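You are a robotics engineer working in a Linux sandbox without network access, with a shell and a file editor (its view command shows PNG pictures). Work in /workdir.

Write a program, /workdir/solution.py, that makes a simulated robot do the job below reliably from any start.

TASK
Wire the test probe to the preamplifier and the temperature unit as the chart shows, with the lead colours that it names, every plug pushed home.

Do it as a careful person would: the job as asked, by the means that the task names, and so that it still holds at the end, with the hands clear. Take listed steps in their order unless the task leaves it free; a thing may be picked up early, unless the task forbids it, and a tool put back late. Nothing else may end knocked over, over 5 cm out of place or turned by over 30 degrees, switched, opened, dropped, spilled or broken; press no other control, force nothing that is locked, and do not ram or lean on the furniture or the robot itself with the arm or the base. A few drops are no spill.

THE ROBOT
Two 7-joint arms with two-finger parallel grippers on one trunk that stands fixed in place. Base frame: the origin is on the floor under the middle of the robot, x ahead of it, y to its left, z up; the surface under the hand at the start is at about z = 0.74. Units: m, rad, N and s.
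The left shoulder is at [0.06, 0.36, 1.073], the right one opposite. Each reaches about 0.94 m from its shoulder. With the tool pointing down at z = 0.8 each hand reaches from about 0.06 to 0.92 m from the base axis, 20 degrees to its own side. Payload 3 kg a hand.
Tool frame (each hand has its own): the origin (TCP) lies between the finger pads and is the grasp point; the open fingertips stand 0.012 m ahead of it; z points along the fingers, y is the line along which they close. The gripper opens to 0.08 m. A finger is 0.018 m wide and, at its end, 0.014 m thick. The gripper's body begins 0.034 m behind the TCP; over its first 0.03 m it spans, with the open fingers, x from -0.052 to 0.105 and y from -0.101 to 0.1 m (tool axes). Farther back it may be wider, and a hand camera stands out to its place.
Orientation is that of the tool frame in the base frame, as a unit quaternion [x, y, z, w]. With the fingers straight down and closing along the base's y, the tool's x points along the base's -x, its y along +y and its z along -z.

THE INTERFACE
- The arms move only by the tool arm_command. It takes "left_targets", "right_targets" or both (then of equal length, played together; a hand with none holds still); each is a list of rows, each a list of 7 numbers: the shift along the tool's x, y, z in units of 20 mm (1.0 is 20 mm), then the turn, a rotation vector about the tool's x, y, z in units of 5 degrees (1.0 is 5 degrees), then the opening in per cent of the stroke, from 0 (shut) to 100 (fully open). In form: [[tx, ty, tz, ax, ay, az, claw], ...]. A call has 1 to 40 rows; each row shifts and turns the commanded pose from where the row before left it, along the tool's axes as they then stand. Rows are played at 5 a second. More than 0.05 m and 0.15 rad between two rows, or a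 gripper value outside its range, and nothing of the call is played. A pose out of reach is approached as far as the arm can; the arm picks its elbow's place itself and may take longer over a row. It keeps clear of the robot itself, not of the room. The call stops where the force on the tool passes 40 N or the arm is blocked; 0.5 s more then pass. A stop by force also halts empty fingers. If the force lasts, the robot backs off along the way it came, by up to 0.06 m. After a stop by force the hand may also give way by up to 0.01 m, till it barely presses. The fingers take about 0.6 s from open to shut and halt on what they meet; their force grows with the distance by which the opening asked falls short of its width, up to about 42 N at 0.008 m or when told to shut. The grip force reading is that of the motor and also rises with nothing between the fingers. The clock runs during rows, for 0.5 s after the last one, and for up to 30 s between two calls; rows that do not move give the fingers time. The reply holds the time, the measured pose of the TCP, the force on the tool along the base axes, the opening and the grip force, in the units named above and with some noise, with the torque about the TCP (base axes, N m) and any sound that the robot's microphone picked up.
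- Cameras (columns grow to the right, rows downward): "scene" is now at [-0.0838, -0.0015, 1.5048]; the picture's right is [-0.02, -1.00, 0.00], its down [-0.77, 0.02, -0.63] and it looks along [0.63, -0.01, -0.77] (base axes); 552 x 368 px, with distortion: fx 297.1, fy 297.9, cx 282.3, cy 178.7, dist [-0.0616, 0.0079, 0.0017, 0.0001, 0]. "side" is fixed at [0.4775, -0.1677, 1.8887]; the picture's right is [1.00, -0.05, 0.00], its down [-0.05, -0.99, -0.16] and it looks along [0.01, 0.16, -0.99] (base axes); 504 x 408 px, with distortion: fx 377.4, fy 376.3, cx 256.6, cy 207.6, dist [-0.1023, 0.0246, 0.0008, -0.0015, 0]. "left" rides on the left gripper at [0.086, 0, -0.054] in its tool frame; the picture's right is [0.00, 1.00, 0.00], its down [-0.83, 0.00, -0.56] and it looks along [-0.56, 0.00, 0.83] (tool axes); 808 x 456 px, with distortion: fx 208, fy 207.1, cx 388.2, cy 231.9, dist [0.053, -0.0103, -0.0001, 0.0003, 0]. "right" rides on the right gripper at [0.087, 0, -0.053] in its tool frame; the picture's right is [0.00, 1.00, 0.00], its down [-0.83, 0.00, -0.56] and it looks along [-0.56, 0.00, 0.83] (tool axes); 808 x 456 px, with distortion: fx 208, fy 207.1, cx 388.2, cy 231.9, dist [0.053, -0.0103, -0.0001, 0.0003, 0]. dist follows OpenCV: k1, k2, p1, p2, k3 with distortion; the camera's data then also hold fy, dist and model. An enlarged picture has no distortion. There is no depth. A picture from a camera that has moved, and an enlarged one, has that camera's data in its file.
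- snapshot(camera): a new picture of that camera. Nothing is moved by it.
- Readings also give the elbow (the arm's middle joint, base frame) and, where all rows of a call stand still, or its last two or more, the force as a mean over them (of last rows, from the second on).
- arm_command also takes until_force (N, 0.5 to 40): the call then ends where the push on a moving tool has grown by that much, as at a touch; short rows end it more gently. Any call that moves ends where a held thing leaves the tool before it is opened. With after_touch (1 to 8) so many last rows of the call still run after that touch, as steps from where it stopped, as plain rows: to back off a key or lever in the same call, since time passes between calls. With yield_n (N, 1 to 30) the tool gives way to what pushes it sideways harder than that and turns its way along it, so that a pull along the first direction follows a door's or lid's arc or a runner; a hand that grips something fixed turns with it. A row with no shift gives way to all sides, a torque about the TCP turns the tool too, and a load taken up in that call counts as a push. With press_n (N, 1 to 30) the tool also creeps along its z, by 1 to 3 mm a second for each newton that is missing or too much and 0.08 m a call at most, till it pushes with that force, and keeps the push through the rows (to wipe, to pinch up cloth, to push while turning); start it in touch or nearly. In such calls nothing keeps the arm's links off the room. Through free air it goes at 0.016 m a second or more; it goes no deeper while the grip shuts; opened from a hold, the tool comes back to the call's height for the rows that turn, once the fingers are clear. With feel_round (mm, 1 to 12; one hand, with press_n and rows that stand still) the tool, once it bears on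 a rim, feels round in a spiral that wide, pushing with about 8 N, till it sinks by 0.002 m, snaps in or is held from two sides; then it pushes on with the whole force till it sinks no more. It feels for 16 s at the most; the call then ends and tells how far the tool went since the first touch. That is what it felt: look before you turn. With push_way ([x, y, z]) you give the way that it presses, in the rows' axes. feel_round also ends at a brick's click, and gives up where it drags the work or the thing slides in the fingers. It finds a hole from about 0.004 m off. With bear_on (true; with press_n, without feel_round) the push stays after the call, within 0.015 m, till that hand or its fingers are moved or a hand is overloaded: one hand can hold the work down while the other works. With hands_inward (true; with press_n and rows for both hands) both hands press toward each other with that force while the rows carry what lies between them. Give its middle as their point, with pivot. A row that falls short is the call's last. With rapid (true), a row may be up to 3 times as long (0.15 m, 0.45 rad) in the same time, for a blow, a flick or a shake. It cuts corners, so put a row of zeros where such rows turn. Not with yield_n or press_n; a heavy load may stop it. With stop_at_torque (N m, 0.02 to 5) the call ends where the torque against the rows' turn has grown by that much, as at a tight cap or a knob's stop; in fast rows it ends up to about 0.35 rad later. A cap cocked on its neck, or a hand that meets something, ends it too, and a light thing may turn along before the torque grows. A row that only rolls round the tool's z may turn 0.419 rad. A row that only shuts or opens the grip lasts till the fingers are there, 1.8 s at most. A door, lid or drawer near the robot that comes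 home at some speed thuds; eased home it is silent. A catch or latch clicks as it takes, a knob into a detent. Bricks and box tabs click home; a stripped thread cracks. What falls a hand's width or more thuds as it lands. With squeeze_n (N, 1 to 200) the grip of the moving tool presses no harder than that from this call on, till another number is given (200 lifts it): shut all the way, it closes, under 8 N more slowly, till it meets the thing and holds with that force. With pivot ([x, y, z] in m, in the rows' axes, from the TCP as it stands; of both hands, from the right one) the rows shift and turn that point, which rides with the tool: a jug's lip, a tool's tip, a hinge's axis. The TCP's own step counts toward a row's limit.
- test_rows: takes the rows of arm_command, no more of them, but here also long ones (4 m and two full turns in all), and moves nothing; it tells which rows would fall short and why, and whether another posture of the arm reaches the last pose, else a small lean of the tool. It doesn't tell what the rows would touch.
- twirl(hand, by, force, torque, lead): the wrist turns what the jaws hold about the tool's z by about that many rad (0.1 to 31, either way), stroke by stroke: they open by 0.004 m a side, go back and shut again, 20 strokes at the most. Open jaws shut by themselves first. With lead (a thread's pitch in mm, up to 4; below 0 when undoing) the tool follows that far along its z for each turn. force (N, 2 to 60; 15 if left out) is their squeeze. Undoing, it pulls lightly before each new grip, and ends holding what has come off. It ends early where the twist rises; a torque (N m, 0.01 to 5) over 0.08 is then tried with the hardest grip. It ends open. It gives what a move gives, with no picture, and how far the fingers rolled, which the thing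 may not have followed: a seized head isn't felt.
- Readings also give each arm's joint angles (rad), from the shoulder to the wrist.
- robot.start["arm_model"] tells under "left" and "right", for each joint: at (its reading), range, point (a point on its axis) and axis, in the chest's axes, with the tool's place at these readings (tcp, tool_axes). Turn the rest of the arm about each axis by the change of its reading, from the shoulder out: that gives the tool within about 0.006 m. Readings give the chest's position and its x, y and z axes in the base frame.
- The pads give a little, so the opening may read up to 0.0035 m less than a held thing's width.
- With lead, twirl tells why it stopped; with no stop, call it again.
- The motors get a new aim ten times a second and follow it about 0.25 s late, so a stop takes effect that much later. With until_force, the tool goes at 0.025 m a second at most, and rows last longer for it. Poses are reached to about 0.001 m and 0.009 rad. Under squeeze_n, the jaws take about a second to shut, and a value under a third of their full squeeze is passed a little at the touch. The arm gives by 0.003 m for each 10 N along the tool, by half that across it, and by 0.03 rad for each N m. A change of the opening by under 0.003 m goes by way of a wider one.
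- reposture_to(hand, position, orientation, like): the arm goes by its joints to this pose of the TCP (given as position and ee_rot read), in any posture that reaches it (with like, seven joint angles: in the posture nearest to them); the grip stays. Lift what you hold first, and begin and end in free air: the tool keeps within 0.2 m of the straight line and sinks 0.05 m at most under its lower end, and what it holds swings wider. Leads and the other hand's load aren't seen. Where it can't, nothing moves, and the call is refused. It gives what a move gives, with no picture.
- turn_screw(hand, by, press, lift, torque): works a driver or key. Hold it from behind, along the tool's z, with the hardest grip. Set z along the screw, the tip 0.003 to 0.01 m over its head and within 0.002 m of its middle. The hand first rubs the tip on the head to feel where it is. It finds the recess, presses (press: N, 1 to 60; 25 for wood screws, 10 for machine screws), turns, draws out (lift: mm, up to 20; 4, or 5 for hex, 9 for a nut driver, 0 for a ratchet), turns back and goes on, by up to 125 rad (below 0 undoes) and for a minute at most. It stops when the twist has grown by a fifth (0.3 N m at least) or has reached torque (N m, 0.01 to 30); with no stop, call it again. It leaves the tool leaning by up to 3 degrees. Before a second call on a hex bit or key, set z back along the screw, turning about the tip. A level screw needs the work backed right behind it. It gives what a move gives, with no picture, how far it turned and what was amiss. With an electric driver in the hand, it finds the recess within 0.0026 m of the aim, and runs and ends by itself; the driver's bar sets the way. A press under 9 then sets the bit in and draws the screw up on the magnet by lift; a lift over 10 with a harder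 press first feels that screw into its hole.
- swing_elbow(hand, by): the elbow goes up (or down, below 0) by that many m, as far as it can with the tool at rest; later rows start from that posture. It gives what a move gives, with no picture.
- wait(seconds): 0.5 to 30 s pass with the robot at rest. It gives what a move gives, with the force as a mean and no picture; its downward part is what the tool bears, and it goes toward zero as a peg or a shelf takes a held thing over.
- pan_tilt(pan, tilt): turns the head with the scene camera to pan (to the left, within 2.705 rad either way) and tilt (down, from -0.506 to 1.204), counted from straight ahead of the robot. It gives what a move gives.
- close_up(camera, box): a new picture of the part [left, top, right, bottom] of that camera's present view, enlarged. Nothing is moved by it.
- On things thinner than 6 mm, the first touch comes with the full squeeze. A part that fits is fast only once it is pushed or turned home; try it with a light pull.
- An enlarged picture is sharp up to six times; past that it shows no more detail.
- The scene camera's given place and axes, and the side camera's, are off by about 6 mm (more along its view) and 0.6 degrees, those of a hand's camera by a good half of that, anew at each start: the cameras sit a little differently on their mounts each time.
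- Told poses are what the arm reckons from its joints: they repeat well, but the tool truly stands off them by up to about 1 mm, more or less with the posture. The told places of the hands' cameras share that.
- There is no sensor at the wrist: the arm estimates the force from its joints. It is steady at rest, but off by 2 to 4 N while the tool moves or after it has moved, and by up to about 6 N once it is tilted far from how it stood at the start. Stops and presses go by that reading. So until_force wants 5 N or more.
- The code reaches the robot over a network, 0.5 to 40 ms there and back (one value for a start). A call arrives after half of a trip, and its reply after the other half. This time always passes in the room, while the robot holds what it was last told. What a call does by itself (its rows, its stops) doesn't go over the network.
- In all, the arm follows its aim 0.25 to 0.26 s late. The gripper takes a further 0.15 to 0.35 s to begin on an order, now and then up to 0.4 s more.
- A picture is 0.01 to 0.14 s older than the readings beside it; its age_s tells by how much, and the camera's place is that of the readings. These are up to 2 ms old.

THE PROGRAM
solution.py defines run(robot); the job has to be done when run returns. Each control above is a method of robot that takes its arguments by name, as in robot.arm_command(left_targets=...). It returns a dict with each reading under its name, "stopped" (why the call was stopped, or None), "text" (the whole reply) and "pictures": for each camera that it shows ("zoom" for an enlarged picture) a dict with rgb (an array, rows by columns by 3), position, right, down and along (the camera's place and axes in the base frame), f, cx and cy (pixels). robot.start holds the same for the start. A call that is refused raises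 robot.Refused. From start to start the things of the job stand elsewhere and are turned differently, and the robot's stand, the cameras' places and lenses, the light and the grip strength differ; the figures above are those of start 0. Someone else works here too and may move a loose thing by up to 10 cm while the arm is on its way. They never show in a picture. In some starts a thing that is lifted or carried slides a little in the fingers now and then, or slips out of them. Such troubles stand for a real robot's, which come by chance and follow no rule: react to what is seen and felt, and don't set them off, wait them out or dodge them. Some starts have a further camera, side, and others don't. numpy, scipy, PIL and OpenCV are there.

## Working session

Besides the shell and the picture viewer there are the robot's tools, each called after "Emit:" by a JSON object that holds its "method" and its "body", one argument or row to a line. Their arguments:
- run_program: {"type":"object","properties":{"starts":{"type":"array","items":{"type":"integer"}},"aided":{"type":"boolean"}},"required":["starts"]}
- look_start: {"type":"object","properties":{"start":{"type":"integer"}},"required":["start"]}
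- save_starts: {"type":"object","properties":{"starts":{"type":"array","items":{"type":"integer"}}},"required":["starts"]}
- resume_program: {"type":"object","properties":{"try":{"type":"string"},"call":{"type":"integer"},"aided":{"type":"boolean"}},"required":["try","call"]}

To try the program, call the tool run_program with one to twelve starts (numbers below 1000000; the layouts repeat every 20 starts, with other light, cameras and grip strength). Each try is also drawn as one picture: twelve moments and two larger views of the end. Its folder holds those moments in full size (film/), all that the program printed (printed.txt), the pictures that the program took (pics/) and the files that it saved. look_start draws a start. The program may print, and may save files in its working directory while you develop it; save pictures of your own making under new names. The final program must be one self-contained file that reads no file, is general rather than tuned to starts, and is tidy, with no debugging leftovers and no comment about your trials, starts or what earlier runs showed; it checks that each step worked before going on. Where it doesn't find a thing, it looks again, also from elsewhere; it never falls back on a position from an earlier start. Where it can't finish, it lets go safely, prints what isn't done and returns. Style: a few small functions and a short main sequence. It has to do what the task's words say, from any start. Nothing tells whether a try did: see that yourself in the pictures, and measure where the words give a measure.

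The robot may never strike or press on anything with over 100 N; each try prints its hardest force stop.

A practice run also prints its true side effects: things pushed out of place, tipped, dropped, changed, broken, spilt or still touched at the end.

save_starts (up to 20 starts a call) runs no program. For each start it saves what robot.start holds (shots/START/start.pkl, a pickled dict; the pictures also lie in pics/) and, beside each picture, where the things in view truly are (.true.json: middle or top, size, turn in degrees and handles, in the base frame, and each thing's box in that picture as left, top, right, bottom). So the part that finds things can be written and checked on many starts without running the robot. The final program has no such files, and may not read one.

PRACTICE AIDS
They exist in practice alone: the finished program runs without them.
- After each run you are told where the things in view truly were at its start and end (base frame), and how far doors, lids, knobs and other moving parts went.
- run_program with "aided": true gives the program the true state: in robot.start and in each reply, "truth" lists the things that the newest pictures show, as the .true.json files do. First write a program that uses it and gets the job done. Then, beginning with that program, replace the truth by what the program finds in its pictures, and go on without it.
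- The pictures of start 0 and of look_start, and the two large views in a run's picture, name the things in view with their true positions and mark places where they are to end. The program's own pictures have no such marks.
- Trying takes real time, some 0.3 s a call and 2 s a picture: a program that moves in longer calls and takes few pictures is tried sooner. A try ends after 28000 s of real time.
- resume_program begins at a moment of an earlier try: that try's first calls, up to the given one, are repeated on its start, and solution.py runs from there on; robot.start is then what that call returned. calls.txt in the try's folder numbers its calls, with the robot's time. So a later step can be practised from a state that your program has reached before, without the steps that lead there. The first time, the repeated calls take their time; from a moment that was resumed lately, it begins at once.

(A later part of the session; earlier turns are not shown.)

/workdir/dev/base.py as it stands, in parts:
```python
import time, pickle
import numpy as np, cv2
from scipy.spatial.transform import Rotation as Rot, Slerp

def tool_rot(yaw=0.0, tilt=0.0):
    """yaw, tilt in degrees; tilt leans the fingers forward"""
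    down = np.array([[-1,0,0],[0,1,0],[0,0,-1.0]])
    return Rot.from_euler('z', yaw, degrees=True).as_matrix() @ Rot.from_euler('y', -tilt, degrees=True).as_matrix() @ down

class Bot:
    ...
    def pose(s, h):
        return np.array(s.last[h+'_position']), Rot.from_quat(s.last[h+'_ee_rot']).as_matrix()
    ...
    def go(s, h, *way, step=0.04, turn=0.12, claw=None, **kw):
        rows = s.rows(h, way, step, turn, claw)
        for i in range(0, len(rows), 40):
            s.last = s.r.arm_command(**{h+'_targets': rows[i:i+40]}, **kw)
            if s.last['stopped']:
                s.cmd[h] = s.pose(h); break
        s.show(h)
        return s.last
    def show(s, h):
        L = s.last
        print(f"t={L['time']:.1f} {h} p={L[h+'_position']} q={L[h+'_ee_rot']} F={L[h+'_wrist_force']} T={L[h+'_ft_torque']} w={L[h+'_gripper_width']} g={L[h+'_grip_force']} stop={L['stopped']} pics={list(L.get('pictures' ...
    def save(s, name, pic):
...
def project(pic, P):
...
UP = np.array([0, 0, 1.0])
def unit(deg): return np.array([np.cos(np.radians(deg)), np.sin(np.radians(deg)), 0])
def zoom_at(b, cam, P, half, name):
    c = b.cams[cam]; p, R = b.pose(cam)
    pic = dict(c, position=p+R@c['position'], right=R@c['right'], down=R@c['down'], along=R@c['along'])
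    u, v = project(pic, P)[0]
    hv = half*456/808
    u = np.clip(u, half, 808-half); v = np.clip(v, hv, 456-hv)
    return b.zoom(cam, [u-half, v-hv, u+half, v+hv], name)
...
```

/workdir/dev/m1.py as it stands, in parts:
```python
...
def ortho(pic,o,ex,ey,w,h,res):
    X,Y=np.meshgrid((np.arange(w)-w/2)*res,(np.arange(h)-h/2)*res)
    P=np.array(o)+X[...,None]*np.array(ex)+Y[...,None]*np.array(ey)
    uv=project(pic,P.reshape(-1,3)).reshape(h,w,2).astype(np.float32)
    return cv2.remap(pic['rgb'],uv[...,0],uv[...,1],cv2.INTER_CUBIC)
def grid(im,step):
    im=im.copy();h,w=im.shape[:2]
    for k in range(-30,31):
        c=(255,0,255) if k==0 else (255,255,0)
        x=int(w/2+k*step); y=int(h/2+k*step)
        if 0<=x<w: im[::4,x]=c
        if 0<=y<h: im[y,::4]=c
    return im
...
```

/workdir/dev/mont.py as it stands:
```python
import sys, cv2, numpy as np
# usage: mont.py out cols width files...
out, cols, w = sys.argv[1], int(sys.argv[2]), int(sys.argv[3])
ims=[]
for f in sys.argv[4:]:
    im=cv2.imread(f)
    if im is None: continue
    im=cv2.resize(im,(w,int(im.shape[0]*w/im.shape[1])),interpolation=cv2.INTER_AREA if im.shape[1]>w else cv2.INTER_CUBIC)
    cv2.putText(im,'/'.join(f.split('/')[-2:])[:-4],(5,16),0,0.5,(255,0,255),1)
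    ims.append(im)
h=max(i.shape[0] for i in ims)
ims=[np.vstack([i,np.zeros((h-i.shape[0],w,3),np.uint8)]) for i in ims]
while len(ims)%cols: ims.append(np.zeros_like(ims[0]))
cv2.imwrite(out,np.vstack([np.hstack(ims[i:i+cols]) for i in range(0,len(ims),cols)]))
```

View /workdir/v/m.png

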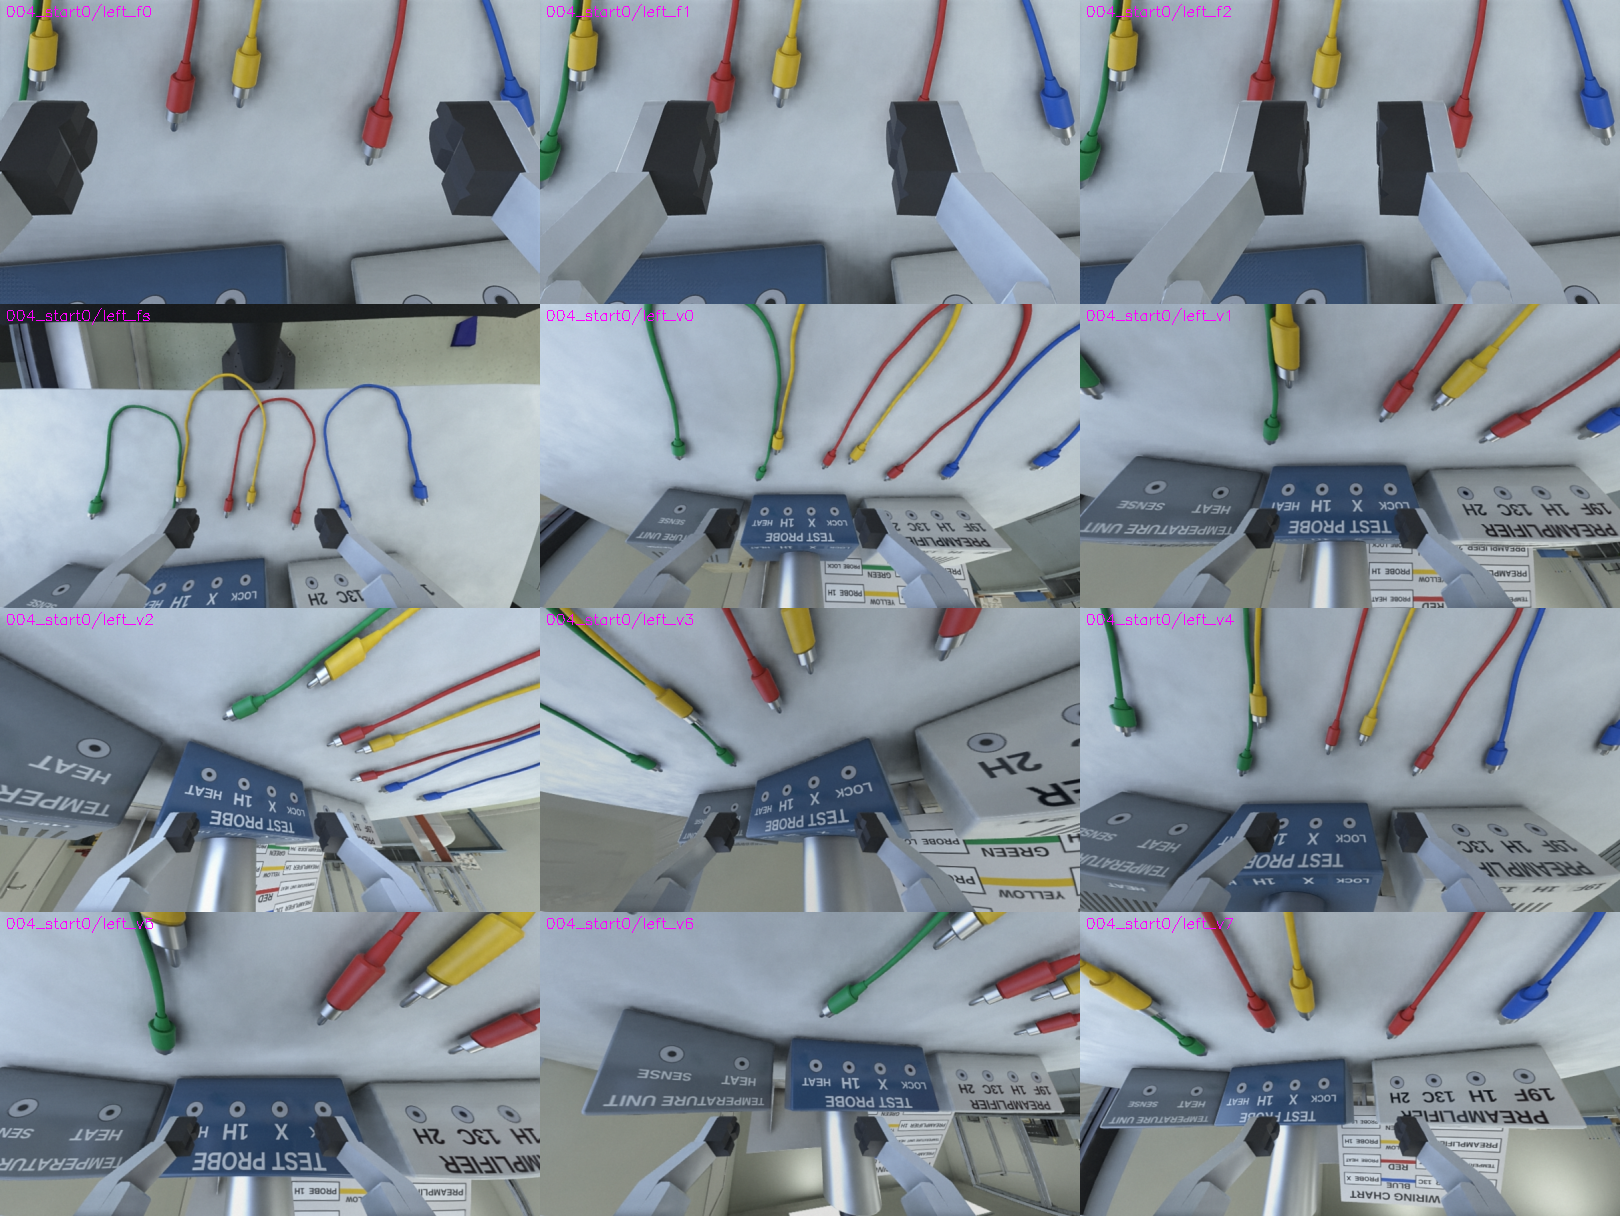

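```bash
cd /workdir; cat > dev/ba.py <<'EOF'
import sys, json, glob; sys.path.insert(0,'dev')
from m1 import *
from scipy.optimize import least_squares
np.set_printoptions(precision=2,suppress=True,linewidth=200)
RES=0.0004
def templ():
    g=np.arange(-27,28)*RES; r=np.hypot(*np.meshgrid(g,g))
    t=np.where(r<0.0034,0,1.0).astype(np.float32); t[(r>0.0093)]=0.3
    return cv2.GaussianBlur(t,(0,0),1.5),(r<0.0102).astype(np.float32)
T,M=templ()
def find(pic,P,yaw):
    v=unit(yaw-90)
    if (P-pic['position'])@pic['along']<0.03: return None
    uv=project(pic,P)[0]
    if not(10<uv[0]<798 and 10<uv[1]<446): return None
    if abs((P-pic['position'])@unit(yaw))/np.linalg.norm(P-pic['position'])<0.55 or np.linalg.norm(P-pic['position'])>0.36: return None
    im=ortho(pic,P,v,-UP,130,130,RES).astype(np.float32).mean(2)
    c=np.nan_to_num(cv2.matchTemplate(im,T,cv2.TM_CCOEFF_NORMED,mask=M))
    _,m,_,(x,y)=cv2.minMaxLoc(c)
    if m<0.72 or not(0<x<c.shape[1]-1 and 0<y<c.shape[0]-1): return None
    dx=0.5*(c[y,x-1]-c[y,x+1])/(c[y,x-1]-2*m+c[y,x+1]); dy=0.5*(c[y-1,x]-c[y+1,x])/(c[y-1,x]-2*m+c[y+1,x])
    Q=P+(x+dx+27-65)*RES*v-(y+dy+27-65)*RES*UP
    return project(pic,Q)[0],m
def moved(pic,e):
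    A=np.stack([pic['right'],pic['down'],pic['along']],1); B=A@Rot.from_rotvec(e[3:]).as_matrix()
    return dict(pic,position=pic['position']+A@e[:3],right=B[:,0],down=B[:,1],along=B[:,2])
OUT={}
if __name__=='__main__':
  for st in (0,3,4,8):
    R=f'runs/004_start{st}/'
    tr={t['name']:t for f in glob.glob(f'shots/{st}/pics/*.true.json') for t in json.load(open(f))['things']}
    socks=[]
    for n,d,offs in (('preamplifier',.075,(-.075,-.025,.025,.075)),('test probe',.07,(-.075,-.025,.025,.075)),('temperature unit',.075,(-.035,.035))):
        yaw=tr[n]['yaw']+90; F=np.array(tr[n]['centre'])-d*unit(yaw); F[2]=0.79
        socks+=[(F+o*unit(yaw-90),yaw) for o in offs]
    for h in ('left','right'):
        obs=[]; mounts=[]
        for k in range(9):
            pic,L=pickle.load(open(R+f'{h}_v{k}.pkl','rb'))
            Rt=Rot.from_quat(L[h+'_ee_rot']).as_matrix()
            mounts.append((Rt,pic['position']-L[h+'_position']))
            for j,(P,yaw) in enumerate(socks):
                r=find(pic,P,yaw)
                if r: obs.append((pic,j,r[0],r[1]))
        A=np.vstack([np.hstack([Rt,np.eye(3)]) for Rt,_ in mounts]); bb=np.concatenate([d for _,d in mounts])
        sol=np.linalg.lstsq(A,bb,rcond=None)[0]
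        def res(x):
            return np.concatenate([project(moved(p,x[:6]),socks[j][0]+x[6+3*j:9+3*j])[0]-uv for p,j,uv,_ in obs]+[x[6:]*5])
        s=least_squares(res,np.zeros(36),loss='soft_l1',f_scale=0.3,x_scale=0.003)
        r=s.fun[:2*len(obs)]
        print(st,h,'n',len(obs),'med',np.median(abs(r)).round(2),'rms',r.std().round(2),'cam',s.x[:3]*1000,np.degrees(s.x[3:6]),'mount/bias',sol*1000,(A@sol-bb).std().round(5))
        D=s.x[6:].reshape(-1,3)
        print('    dz',D[:,2]*1000,'\n    dn',np.array([d@unit(y) for d,(_,y) in zip(D,socks)])*1000,'\n    dv',np.array([d@unit(y-90) for d,(_,y) in zip(D,socks)])*1000)
        OUT[st,h]=s.x[:6]
  pickle.dump(OUT,open('dev/cal.pkl','wb'))
EOF
python3 dev/ba.py
```

```text
0 left n 59 med 0.09 rms 3.77 cam [ 3.06 -2.03  6.47] [ 0.16 -0.39  0.  ] mount/bias [ 86.47   0.24 -53.83   1.36   0.08  -0.05] 0.00013
    dz [-5.48 -1.3  -5.28 -5.31 -5.39 -5.31 -5.31 -5.43 -5.37 -5.17] 
    dn [  1.67 -16.99   0.82   1.21   1.14   1.44   1.76   2.16   2.11   1.83] 
    dv [-1.95 25.93 -1.37 -1.72 -1.5  -1.35 -1.21 -1.12 -1.32 -1.36]
0 right n 56 med 0.1 rms 0.96 cam [ 1.2  -0.23 -5.56] [ 0.12 -0.31 -0.25] mount/bias [ 86.59  -0.08 -53.32   0.96   0.33   0.44] 0.00019
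    dz [-5.41 -5.23 -5.65 -5.61 -5.33 -5.2  -5.11 -5.09 -4.86 -4.64] 
    dn [-0.66 -1.61  0.19  0.25 -0.06  0.17  0.3   0.65  0.47  0.04] 
    dv [ 0.92  2.73 -0.26 -0.34 -0.55 -0.51 -0.46 -0.55 -0.48 -0.64]
3 left n 54 med 0.09 rms 8.71 cam [4.41 0.93 0.92] [-0.04  0.23  0.22] mount/bias [ 86.73  -0.26 -53.69   0.04  -0.94  -0.01] 0.00016
    dz [-4.84 -4.71 -4.8  -4.85 -4.76 -4.71 -4.68 -4.6  -4.71 -4.43] 
    dn [ 0.04 -0.18  0.17 -0.68  0.73  0.3  -0.13 -0.56  0.2  -0.12] 
    dv [ 0.15  0.15 -0.3   0.3   1.01  1.03  1.05  1.05  1.08  0.98]
3 right n 51 med 0.06 rms 0.11 cam [ 1.36  3.87 -1.22] [ 0.23  0.45 -0.14] mount/bias [ 86.47   0.01 -53.75  -0.17  -0.92  -0.06] 0.00013
    dz [-4.81 -4.91 -5.01 -5.08 -5.04 -5.02 -5.01 -4.95 -4.96 -4.65] 
    dn [-0.62 -0.37 -0.29 -0.49  0.75  0.41  0.03 -0.43  0.48 -0.25] 
    dv [0.96 0.34 0.24 0.13 0.84 0.89 0.95 0.97 1.11 0.85]
4 left n 50 med 0.04 rms 0.09 cam [-3.69 -1.88 -0.77] [-0.29  0.22  0.09] mount/bias [ 86.65  -0.04 -53.83   1.19   0.19  -0.1 ] 0.00012
    dz [-5.23 -5.12 -5.1  -5.04 -5.03 -5.01 -5.01 -5.05 -4.96 -4.96] 
    dn [2.02 1.38 0.94 0.63 1.06 1.01 1.02 1.04 0.83 0.62] 
    dv [-1.41 -1.   -0.8  -0.78 -0.61 -0.53 -0.44 -0.48 -0.83 -1.17]
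4 right n 47 med 0.05 rms 0.08 cam [-0.85  2.41 -1.31] [-0.17 -0.15  0.11] mount/bias [ 86.68   0.04 -53.43   0.72   0.2    0.32] 0.00016
    dz [-4.07 -4.06 -4.06 -4.57 -4.7  -4.71 -4.79 -4.81 -4.92 -4.99] 
    dn [-0.13 -0.62 -1.06  0.17  0.64  0.59  0.63  0.57  0.42  0.3 ] 
    dv [ 1.03  0.76  0.38 -0.55 -0.6  -0.56 -0.47 -0.41 -0.49 -0.62]
8 left n 54 med 0.07 rms 0.1 cam [1.47 0.75 4.55] [-0.14  0.17  0.26] mount/bias [ 86.36  -0.11 -53.7   -1.4    0.85  -0.06] 0.00016
    dz [-4.5  -4.66 -4.63 -4.61 -4.6  -4.61 -4.6  -4.46 -4.53 -4.69] 
    dn [-1.24 -1.04 -1.38 -1.59 -1.62 -1.28 -1.   -0.86 -2.19 -2.38] 
    dv [-0.6  -0.86 -0.63 -0.63  0.08  0.11  0.1   0.03 -1.13 -0.84]
8 right n 53 med 0.17 rms 7.14 cam [ 2.14 -0.69 -0.95] [-0.52 -0.26 -0.14] mount/bias [ 86.66   0.07 -53.55  -0.9    0.33   0.15] 0.00011
    dz [ -5.26 -21.5   -5.3   -5.24  -4.99  -4.95  -4.96  -4.9   -4.55  -4.44] 
    dn [-2.   69.32 -1.61 -2.16 -1.47 -1.09 -0.77 -0.38 -2.21 -2.15] 
    dv [ -0.53 -85.62  -1.29  -1.05  -0.59  -0.52  -0.41  -0.4   -1.56  -1.22]/workdir/dev/ba.py:21: RuntimeWarning: overflow encountered in cast
  dx=0.5*(c[y,x-1]-c[y,x+1])/(c[y,x-1]-2*m+c[y,x+1]); dy=0.5*(c[y-1,x]-c[y+1,x])/(c[y-1,x]-2*m+c[y+1,x])
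```

```bash
cd /workdir; python3 - <<'EOF'
s=open('dev/base.py').read()
s=s.replace("import time, pickle\n","import time, pickle\nLOG = open('log.txt', 'w') if __name__ not in ('base',) else None\ndef log(*a): print(*a, file=LOG, flush=True)\n")
s=s.replace("""        print(f"t={L['time']:.1f}""","""        log(f"t={L['time']:.1f}""").replace(""" pics={list(L.get('pictures',{}))}""",""" {[l for l in L['text'].split(chr(10)) if not l.startswith(('left_','right_','chest','head','time','left j','right j'))]}""")
open('dev/base.py','w').write(s)
EOF
cat dev/base.py > solution.py; cat >> solution.py <<'EOF'

def tru(b, P):
    r = b.r.snapshot(camera='left')
    for t in r['truth']:
        if ('plug' in t['name'] and np.linalg.norm(np.array(t['centre'])-P) < 0.04) or 'probe' in t['name']: log('   ', t['name'], t['centre'], t['yaw'], t['tilt'])
    return r
def run(robot):
    b = Bot(robot)
    P = np.array([0.525, 0.168, 0.7545]) - 0.002*unit(17); R = tool_rot(17, 22)
    b.go('right', ([0.575, -0.33, 0.95], tool_rot(90, 20)), ([0.535, -0.33, 0.80], None))
    b.go('left', (P+0.15*UP, R), (P+0.03*UP, R), claw=50)
    b.go('left', (P, R), step=0.01)
    b.go('left', (P, R), claw=0)
    S = np.array([0.6351, -0.0692, 0.785]); n = unit(5); R = tool_rot(5, 22)
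    o = 0.0065*UP
    Q = S - 0.05*n + o
    b.go('left', (P+0.06*UP, None), (Q, R), step=0.02)
    log(list(tru(b, Q)))
    zoom_at(b, 'left', Q, 100, 'b1')
    zoom_at(b, 'right', Q+0.02*n, 67, 'b2')
    for d in np.arange(0.030, 0.005, -0.001):
        r = b.go('left', (S - d*n + o, R))
        log('>>', round(d, 3), ((np.array(r['left_position'])-S)@n).round(4))
        if abs(r['left_wrist_force'][0]) > 14 or r['stopped']: break
    tru(b, S)
    zoom_at(b, 'left', Q+0.02*n, 100, 'c1')
    zoom_at(b, 'right', Q+0.02*n, 67, 'c2')
    for d in np.arange(d, 0.032, 0.001):
        r = b.go('left', (S - d*n + o, R))
        log('>>', round(d, 3), ((np.array(r['left_position'])-S)@n).round(4))
    tru(b, S)
EOF
```

```text
(no output)
```

Emit:
{"method": "run_program", "body": {
  "starts": [0],
  "aided": true
}}

```text
start 0: the program ran to its end; ended at 41 s after 52 calls; force stops 1, the hardest at 40 N; side effects: coax blue b is still touched; picture: runs/005_start0/film.png
truly, at the start (base frame, m): blue lead middle [0.381, 0.192, 0.743]; blue plug middle [0.485, 0.294, 0.748], turned -73.0 degrees; blue plug middle [0.525, 0.168, 0.748], turned -73.0 degrees; red lead middle [0.399, 0.036, 0.743]; red plug middle [0.539, 0.076, 0.748], turned -101.0 degrees; red plug middle [0.513, -0.054, 0.748], turned -102.0 degrees; yellow lead middle [0.362, -0.055, 0.744]; yellow plug middle [0.497, -0.01, 0.748], turned -100.0 degrees; yellow plug middle [0.484, -0.141, 0.748], turned -99.0 degrees; green lead middle [0.413, -0.199, 0.743]; green plug middle [0.562, -0.177, 0.748], turned -113.0 degrees; green plug middle [0.511, -0.298, 0.748], turned -113.0 degrees; preamplifier middle [0.699, 0.181, 0.793], turned -82.0 degrees; temperature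 unit middle [0.724, -0.322, 0.793], turned -105.0 degrees; test probe middle [0.707, -0.088, 0.88], turned -85.0 degrees; wiring chart middle [0.899, 0.19, 0.903], turned -90.0 degrees
truly, at the end (base frame, m): blue lead middle [0.464, 0.055, 0.754]; blue plug middle [0.484, 0.276, 0.748], turned -16.0 degrees; blue plug middle [0.605, -0.072, 0.785], turned -85.0 degrees; red lead middle [0.399, 0.036, 0.743]; red plug middle [0.539, 0.076, 0.748], turned -101.0 degrees; red plug middle [0.513, -0.054, 0.748], turned -102.0 degrees; yellow lead middle [0.362, -0.055, 0.744]; yellow plug middle [0.497, -0.01, 0.748], turned -100.0 degrees; yellow plug middle [0.484, -0.141, 0.748], turned -99.0 degrees; green lead middle [0.413, -0.199, 0.743]; green plug middle [0.562, -0.177, 0.748], turned -113.0 degrees; green plug middle [0.511, -0.298, 0.748], turned -113.0 degrees; test probe middle [0.707, -0.088, 0.88], turned -85.0 degrees; temperature unit middle [0.724, -0.322, 0.793], turned -105.0 degrees; preamplifier middle [0.699, 0.181, 0.793], turned -82.0 degrees; wiring chart middle [0.899, 0.19, 0.903], turned -90.0 degrees
```

```bash
cd /workdir; R=$(ls -d runs/* | tail -1); sed -E 's/ q=\[[^]]*\]//; s/ T=\[[^]]*\]//; s/ stop=None//; s/left //' $R/log.txt | awk '/^t=/{if(l)print l; l=$0; next} /^>>/{print l, $0; l=""; next} {if(l)print l; l=""; print}' | cut -c1-250; python3 dev/mont.py v/m.png 2 600 $R/b?.png $R/c?.png
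```

```text
t=4.4 right p=[0.5393, -0.3299, 0.8129] F=[1.5, -0.1, 1.4] w=0.0799 g=0.0 stop=stopped in row 18 (right hand): the force on the tool passed its limit at 40 N (the readings are from after the stop); the commanded pose is now the measured one ['stops s
t=6.5 p=[0.5234, 0.1669, 0.7845] F=[0.3, 0.6, 1.5] w=0.0401 g=0.1 ['stops so far: 1, the hardest at 40 N']
t=7.8 p=[0.5232, 0.1674, 0.7546] F=[-0.8, 1.1, 2.6] w=0.0401 g=0.4 ['stops so far: 1, the hardest at 40 N']
t=8.9 p=[0.5232, 0.1674, 0.7547] F=[0.1, 1.0, 1.2] w=0.0146 g=42.1 ['stops so far: 1, the hardest at 40 N']
t=12.8 p=[0.5853, -0.0735, 0.7917] F=[-2.9, 1.4, -0.5] w=0.0146 g=42.1 ['stops so far: 1, the hardest at 40 N']
    blue plug [0.587, -0.074, 0.785] -85.0 91
    test probe [0.707, -0.088, 0.88] -85.0 0
['stopped', 'text', 'taken', 'truth', 'pictures']
t=13.6 p=[0.6051, -0.0722, 0.7909] F=[-1.6, -0.4, -0.8] w=0.0146 g=41.7 ['stops so far: 1, the hardest at 40 N'] >> 0.03 -0.0301
t=14.3 p=[0.6067, -0.0714, 0.7917] F=[-2.0, 0.9, -0.9] w=0.0146 g=42.1 ['stops so far: 1, the hardest at 40 N'] >> 0.029 -0.0285
t=15.0 p=[0.6078, -0.0714, 0.7918] F=[-0.9, 1.4, -0.2] w=0.0146 g=42.1 ['stops so far: 1, the hardest at 40 N'] >> 0.028 -0.0274
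t=15.7 p=[0.6086, -0.0709, 0.7912] F=[-0.5, 1.1, -1.5] w=0.0146 g=41.9 ['stops so far: 1, the hardest at 40 N'] >> 0.027 -0.0265
t=16.4 p=[0.6095, -0.0709, 0.7912] F=[-2.6, 2.6, -0.3] w=0.0146 g=41.6 ['stops so far: 1, the hardest at 40 N'] >> 0.026 -0.0257
t=17.1 p=[0.61, -0.0708, 0.7912] F=[-3.6, 2.1, 1.1] w=0.0146 g=42.7 ['stops so far: 1, the hardest at 40 N'] >> 0.025 -0.0251
t=17.8 p=[0.6105, -0.0704, 0.7911] F=[-3.7, 1.3, 0.5] w=0.0146 g=41.8 ['stops so far: 1, the hardest at 40 N'] >> 0.024 -0.0246
t=18.5 p=[0.6114, -0.0707, 0.7912] F=[-5.7, 1.3, 1.3] w=0.0146 g=42.0 ['stops so far: 1, the hardest at 40 N'] >> 0.023 -0.0237
t=19.2 p=[0.6119, -0.0705, 0.7911] F=[-6.7, 2.8, 1.1] w=0.0146 g=41.6 ['stops so far: 1, the hardest at 40 N'] >> 0.022 -0.0232
t=19.9 p=[0.6122, -0.0705, 0.7911] F=[-7.8, 1.9, 2.1] w=0.0146 g=42.0 ['stops so far: 1, the hardest at 40 N'] >> 0.021 -0.0229
t=20.6 p=[0.613, -0.0702, 0.791] F=[-8.9, 2.7, 1.9] w=0.0146 g=41.6 ['stops so far: 1, the hardest at 40 N'] >> 0.02 -0.0221
t=21.3 p=[0.6133, -0.0702, 0.791] F=[-9.9, 2.5, 1.7] w=0.0146 g=42.2 ['stops so far: 1, the hardest at 40 N'] >> 0.019 -0.0218
t=22.0 p=[0.6139, -0.0703, 0.7912] F=[-11.5, 2.9, 2.3] w=0.0146 g=42.5 ['stops so far: 1, the hardest at 40 N'] >> 0.018 -0.0212
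t=22.7 p=[0.6142, -0.0703, 0.7912] F=[-13.0, 3.6, 2.9] w=0.0146 g=41.7 ['stops so far: 1, the hardest at 40 N'] >> 0.017 -0.0209
t=23.4 p=[0.6162, -0.0702, 0.7913] F=[-11.2, 2.7, 3.1] w=0.0146 g=42.1 ['stops so far: 1, the hardest at 40 N'] >> 0.016 -0.0189
t=24.1 p=[0.6173, -0.07, 0.7913] F=[-11.4, 2.9, 2.5] w=0.0146 g=41.9 ['heard: snap', 'stops so far: 1, the hardest at 40 N'] >> 0.015 -0.0178
t=24.8 p=[0.6182, -0.07, 0.7913] F=[-12.0, 3.1, 2.5] w=0.0146 g=41.9 ['stops so far: 1, the hardest at 40 N'] >> 0.014 -0.0169
t=25.5 p=[0.6182, -0.07, 0.7913] F=[-14.0, 3.1, 2.2] w=0.0146 g=42.1 ['stops so far: 1, the hardest at 40 N'] >> 0.013 -0.0169
t=26.2 p=[0.6183, -0.07, 0.7913] F=[-16.9, 4.4, 2.7] w=0.0146 g=42.1 ['stops so far: 1, the hardest at 40 N'] >> 0.012 -0.0168
    blue plug [0.62, -0.071, 0.785] -85.0 90
    test probe [0.707, -0.088, 0.88] -85.0 0
t=27.0 p=[0.6183, -0.07, 0.7913] F=[-16.9, 4.5, 2.5] w=0.0146 g=41.7 ['stops so far: 1, the hardest at 40 N'] >> 0.012 -0.0168
t=27.7 p=[0.6183, -0.07, 0.7913] F=[-13.8, 3.7, 1.6] w=0.0146 g=42.3 ['stops so far: 1, the hardest at 40 N'] >> 0.013 -0.0168
t=28.4 p=[0.6183, -0.07, 0.7913] F=[-10.9, 2.3, 1.3] w=0.0146 g=42.5 ['stops so far: 1, the hardest at 40 N'] >> 0.014 -0.0168
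t=29.1 p=[0.6183, -0.07, 0.7912] F=[-8.4, 1.8, 1.6] w=0.0146 g=41.7 ['stops so far: 1, the hardest at 40 N'] >> 0.015 -0.0168
t=29.9 p=[0.6183, -0.07, 0.7912] F=[-5.2, 0.5, 1.0] w=0.0146 g=42.2 ['stops so far: 1, the hardest at 40 N'] >> 0.016 -0.0168
t=30.6 p=[0.6182, -0.0699, 0.7912] F=[-2.7, -0.2, 0.0] w=0.0146 g=41.4 ['stops so far: 1, the hardest at 40 N'] >> 0.017 -0.0169
t=31.3 p=[0.6182, -0.07, 0.7912] F=[-0.1, 1.6, -0.2] w=0.0146 g=41.6 ['stops so far: 1, the hardest at 40 N'] >> 0.018 -0.0169
t=32.0 p=[0.6182, -0.0699, 0.7912] F=[2.3, 1.1, -0.8] w=0.0146 g=42.2 ['stops so far: 1, the hardest at 40 N'] >> 0.019 -0.0169
t=32.7 p=[0.618, -0.0699, 0.7912] F=[5.6, -1.1, -2.0] w=0.0146 g=41.8 ['stops so far: 1, the hardest at 40 N'] >> 0.02 -0.0171
t=33.4 p=[0.6171, -0.0701, 0.7913] F=[6.6, -0.8, -2.7] w=0.0146 g=42.1 ['stops so far: 1, the hardest at 40 N'] >> 0.021 -0.018
t=34.1 p=[0.6168, -0.0701, 0.7913] F=[6.5, -0.6, -2.6] w=0.0146 g=41.7 ['stops so far: 1, the hardest at 40 N'] >> 0.022 -0.0183
t=34.8 p=[0.6157, -0.0701, 0.7913] F=[6.9, 1.6, -2.0] w=0.0146 g=41.7 ['stops so far: 1, the hardest at 40 N'] >> 0.023 -0.0194
t=35.5 p=[0.6146, -0.0701, 0.7913] F=[7.3, 0.5, -2.2] w=0.0143 g=42.1 ['stops so far: 1, the hardest at 40 N'] >> 0.024 -0.0205
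t=36.2 p=[0.614, -0.0703, 0.7913] F=[6.3, -0.4, -1.6] w=0.0143 g=42.6 ['stops so far: 1, the hardest at 40 N'] >> 0.025 -0.0211
t=36.9 p=[0.6098, -0.0708, 0.7914] F=[2.0, 2.1, 0.4] w=0.0146 g=41.4 ['heard: pop', 'stops so far: 1, the hardest at 40 N'] >> 0.026 -0.0253
t=37.6 p=[0.6089, -0.071, 0.7914] F=[1.6, 3.8, -0.8] w=0.0146 g=41.9 ['stops so far: 1, the hardest at 40 N'] >> 0.027 -0.0263
t=38.3 p=[0.6075, -0.0709, 0.7913] F=[1.0, 1.8, -1.2] w=0.0146 g=41.6 ['stops so far: 1, the hardest at 40 N'] >> 0.028 -0.0276
t=39.0 p=[0.606, -0.0716, 0.7912] F=[0.1, 1.1, -0.1] w=0.0146 g=42.1 ['stops so far: 1, the hardest at 40 N'] >> 0.029 -0.0292
t=39.7 p=[0.6051, -0.0713, 0.7912] F=[0.7, 0.0, -1.2] w=0.0146 g=41.7 ['stops so far: 1, the hardest at 40 N'] >> 0.03 -0.0301
t=40.4 p=[0.6044, -0.0713, 0.7912] F=[-0.2, -0.4, -0.9] w=0.0146 g=42.4 ['stops so far: 1, the hardest at 40 N'] >> 0.031 -0.0308
t=41.1 p=[0.6032, -0.0715, 0.7913] F=[0.8, -0.2, -1.4] w=0.0146 g=42.0 ['stops so far: 1, the hardest at 40 N'] >> 0.032 -0.032
    blue plug [0.605, -0.072, 0.785] -85.0 90
    test probe [0.707, -0.088, 0.88] -85.0 0
```

View /workdir/v/m.png

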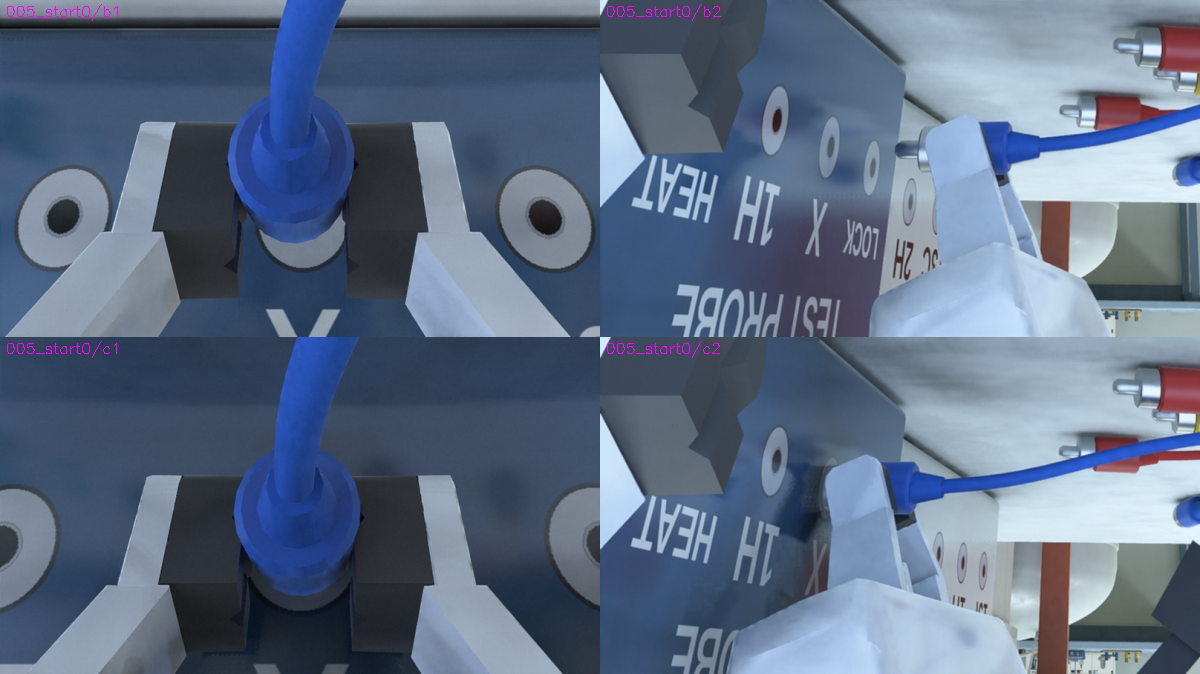

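```bash
cd /workdir; cat > dev/f1.py <<'EOF'
import sys; sys.path.insert(0,'dev')
from ba import *
cal=pickle.load(open('dev/cal.pkl','rb'))
A0=np.array([[0,1,0],[-0.8272,0,-0.5619],[-0.5619,0,0.8272]]).T
def intool(pic,e):
    p=dict(pic,position=np.array([0.0866,0,-0.0537]),right=A0[:,0],down=A0[:,1],along=A0[:,2])
    return moved(p,e)
if __name__=='__main__':
    rows=[]
    for (st,h),e in list(cal.items())[:8:2]+[list(cal.items())[7]]:
        row=[]
        for k in (0,1,2):
            pic,L=pickle.load(open(f'runs/004_start{st}/{h}_f{k}.pkl','rb'))
            w=L[h+'_gripper_width']
            if k<2: print(st,h,w,(Rot.from_quat(L[h+'_ee_rot']).as_matrix().T@pic['along']).round(3)*100)
            for sg in (-1,1):
                row.append(grid(ortho(intool(pic,e),[0.009,sg*(w/2+0.005),0],[0,sg,0],[0,0,-1],260,300,0.000125),40))
        rows.append(np.hstack(row))
    cv2.imwrite('v/m.png',(np.vstack(rows)[...,::-1]/255.)**0.6*255)
EOF
python3 dev/f1.py
```

```text
0 left 0.0799 [-56.3   0.2  82.6]
0 left 0.0401 [-56.3   0.2  82.6]
3 left 0.0799 [-56.   -0.   82.8]
3 left 0.0399 [-56.1  -0.   82.8]
4 left 0.0799 [-56.4  -0.1  82.6]
4 left 0.04 [-56.4  -0.1  82.6]
8 left 0.0802 [-56.3   0.1  82.6]
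8 left 0.0399 [-56.3   0.1  82.6]
8 right 0.0802 [-56.2  -0.1  82.7]
8 right 0.0399 [-56.2  -0.1  82.7][ WARN:0@0.495] global loadsave.cpp:1063 imwrite_ Unsupported depth image for selected encoder is fallbacked to CV_8U.
```

View /workdir/v/m.png

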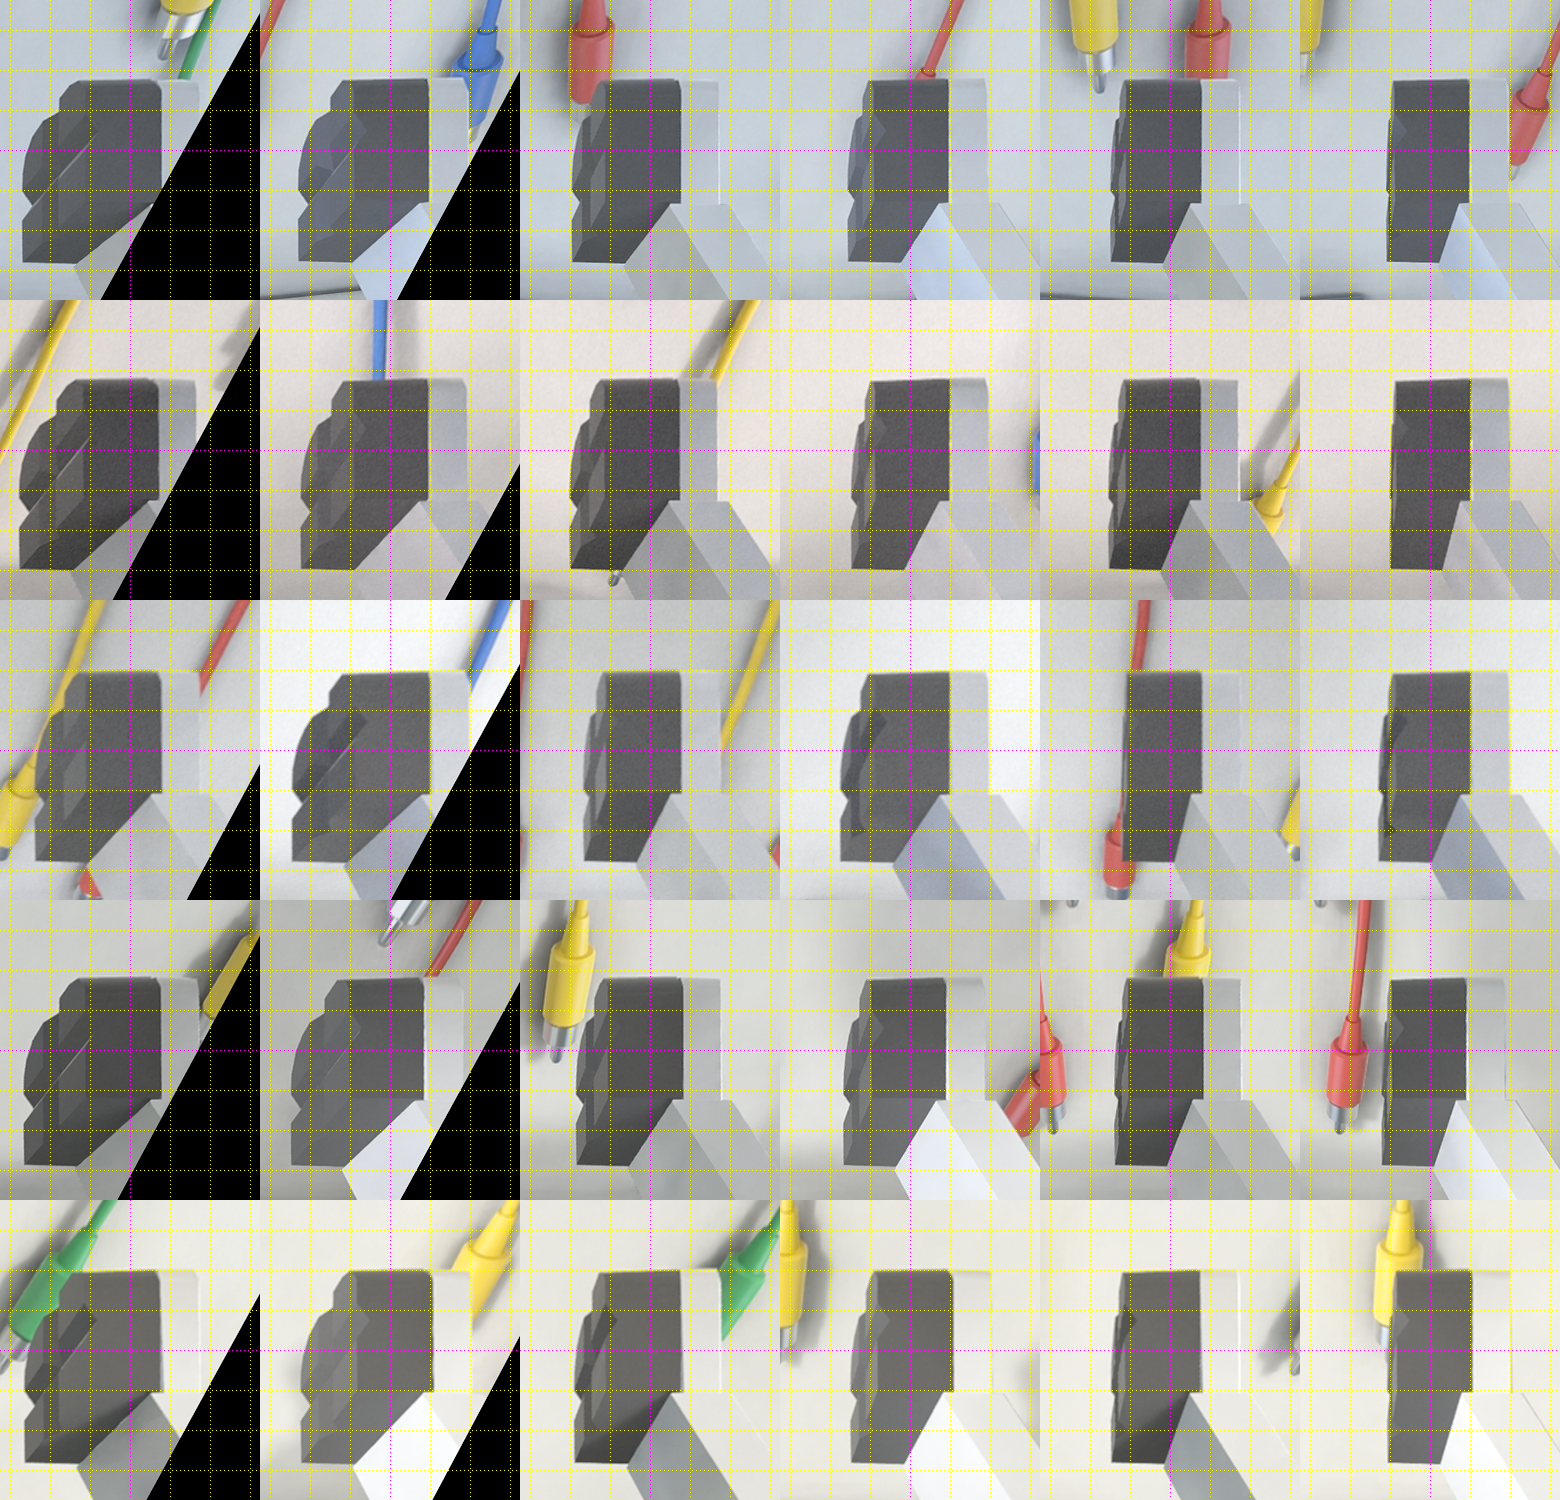

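```bash
cd /workdir; cat dev/base.py > solution.py; cat >> solution.py <<'EOF'

def tru(b, name):
    r = b.r.snapshot(camera='right'); P = b.pose('right')[0]
    out = {}
    for t in r['truth']:
        if ('plug' in t['name'] and np.linalg.norm(np.array(t['centre'])-P) < 0.025) or name == t['name']: out[t['name'][-4:]] = t
    log('    ', [(k, t['centre'], t['yaw']+90, t['tilt']) for k, t in out.items()])
    return out
def run(robot):
    b = Bot(robot); b.show = lambda h: None
    P = np.array([0.513, -0.054, 0.7545]) - 0.008*unit(-12); R = tool_rot(-12, 25)
    b.go('left', ([0.40, 0.45, 1.1], None))
    r = robot.test_rows(right_targets=b.rows('right', [(P, R), ([0.8, 0.4, 0.8], R), ([0.5, 0, 0.8], tool_rot(170, 25))], step=1, turn=4)); log(r); b.cmd['right'] = b.pose('right')
    b.go('right', ([0.45, -0.2, 1.05], None), (P+0.15*UP, R), (P+0.03*UP, R), claw=35)
    b.go('right', (P, R), step=0.01)
    b.go('right', (P, R), claw=0)
    b.go('right', (P+0.06*UP, None), step=0.02)
    o = 0.0065*UP
    C = np.array([0.724, -0.322, 0.785]); yaw = -15
    for dy, dz, dyaw, dp in [(0, 0, 0, 0), (1, 0, 0, 0), (2, 0, 0, 0), (0, -1.5, 0, 0), (0, 2, 0, 0), (0, 0, 4, 0), (0, 0, 0, 5), (-3, 0, 0, 0)]:
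        n = unit(yaw); S = C - 0.075*n + 0.035*unit(yaw+90) + dy*0.001*unit(yaw+90) + dz*0.001*UP
        R = tool_rot(yaw+dyaw, 25+dp); lever = R @ tool_rot(0, 25).T @ (np.array([-0.033, 0, 0.0065]))
        b.go('right', (S - 0.015*n + lever, R), step=0.02)
        log('TEST', dy, dz, dyaw, dp); tru(b, 'temperature unit')
        F0 = np.array(b.last['right_wrist_force'])
        for d in (-0.002, 0.002, 0.005, 0.008, 0.011, 0.013, 0.015, 0.017):
            r = b.go('right', (S + d*n + lever, R), step=0.001)
            e = np.array(r['right_position']) - S - lever; F = np.array(r['right_wrist_force']) - F0
            log(d, 'in %.1f lat %.1f z %.1f' % (e@n*1000, e@unit(yaw+90)*1000, e[2]*1000), 'F %.1f %.1f %.1f' % (F@n, F@unit(yaw+90), F[2]), r.get('heard'))
            if r.get('heard'): break
        t = tru(b, 'temperature unit')
        if 'unit' in t and np.linalg.norm(np.array(t['unit']['centre'][:2]) - C[:2]) > 0.0005: C[:2] = t['unit']['centre'][:2]; yaw = t['unit']['yaw']+90
        r = b.go('right', (S - 0.015*n + lever, R), step=0.003)
    log(list(r))
EOF
```

```text
(no output)
```

Emit:
{"method": "run_program", "body": {
  "starts": [0],
  "aided": true
}}

```text
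start 0: the program ran to its end; ended at 132 s after 98 calls; force stops 2, the hardest at 40 N; side effects: coax red b is still touched; picture: runs/006_start0/film.png
truly, at the start (base frame, m): blue lead middle [0.381, 0.192, 0.743]; blue plug middle [0.485, 0.294, 0.748], turned -73.0 degrees; blue plug middle [0.525, 0.168, 0.748], turned -73.0 degrees; red lead middle [0.399, 0.036, 0.743]; red plug middle [0.539, 0.076, 0.748], turned -101.0 degrees; red plug middle [0.513, -0.054, 0.748], turned -102.0 degrees; yellow lead middle [0.362, -0.055, 0.744]; yellow plug middle [0.497, -0.01, 0.748], turned -100.0 degrees; yellow plug middle [0.484, -0.141, 0.748], turned -99.0 degrees; green lead middle [0.413, -0.199, 0.743]; green plug middle [0.562, -0.177, 0.748], turned -113.0 degrees; green plug middle [0.511, -0.298, 0.748], turned -113.0 degrees; preamplifier middle [0.699, 0.181, 0.793], turned -82.0 degrees; temperature unit middle [0.724, -0.322, 0.793], turned -105.0 degrees; test probe middle [0.707, -0.088, 0.88], turned -85.0 degrees; wiring chart middle [0.899, 0.19, 0.903], turned -90.0 degrees
truly, at the end (base frame, m): blue lead middle [0.381, 0.192, 0.743]; blue plug middle [0.485, 0.294, 0.748], turned -73.0 degrees; blue plug middle [0.525, 0.168, 0.748], turned -73.0 degrees; red lead middle [0.485, -0.123, 0.754]; red plug middle [0.543, 0.078, 0.748], turned -31.0 degrees; red plug middle [0.618, -0.261, 0.784], turned -105.0 degrees; yellow lead middle [0.37, -0.068, 0.743]; yellow plug middle [0.514, -0.021, 0.748], turned -90.0 degrees; yellow plug middle [0.484, -0.141, 0.748], turned -95.0 degrees; green lead middle [0.413, -0.199, 0.743]; green plug middle [0.562, -0.177, 0.748], turned -113.0 degrees; green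 plug middle [0.511, -0.298, 0.748], turned -113.0 degrees; temperature unit middle [0.725, -0.322, 0.793], turned -106.0 degrees; test probe middle [0.716, -0.088, 0.88], turned -80.0 degrees; preamplifier middle [0.699, 0.181, 0.793], turned -82.0 degrees
```

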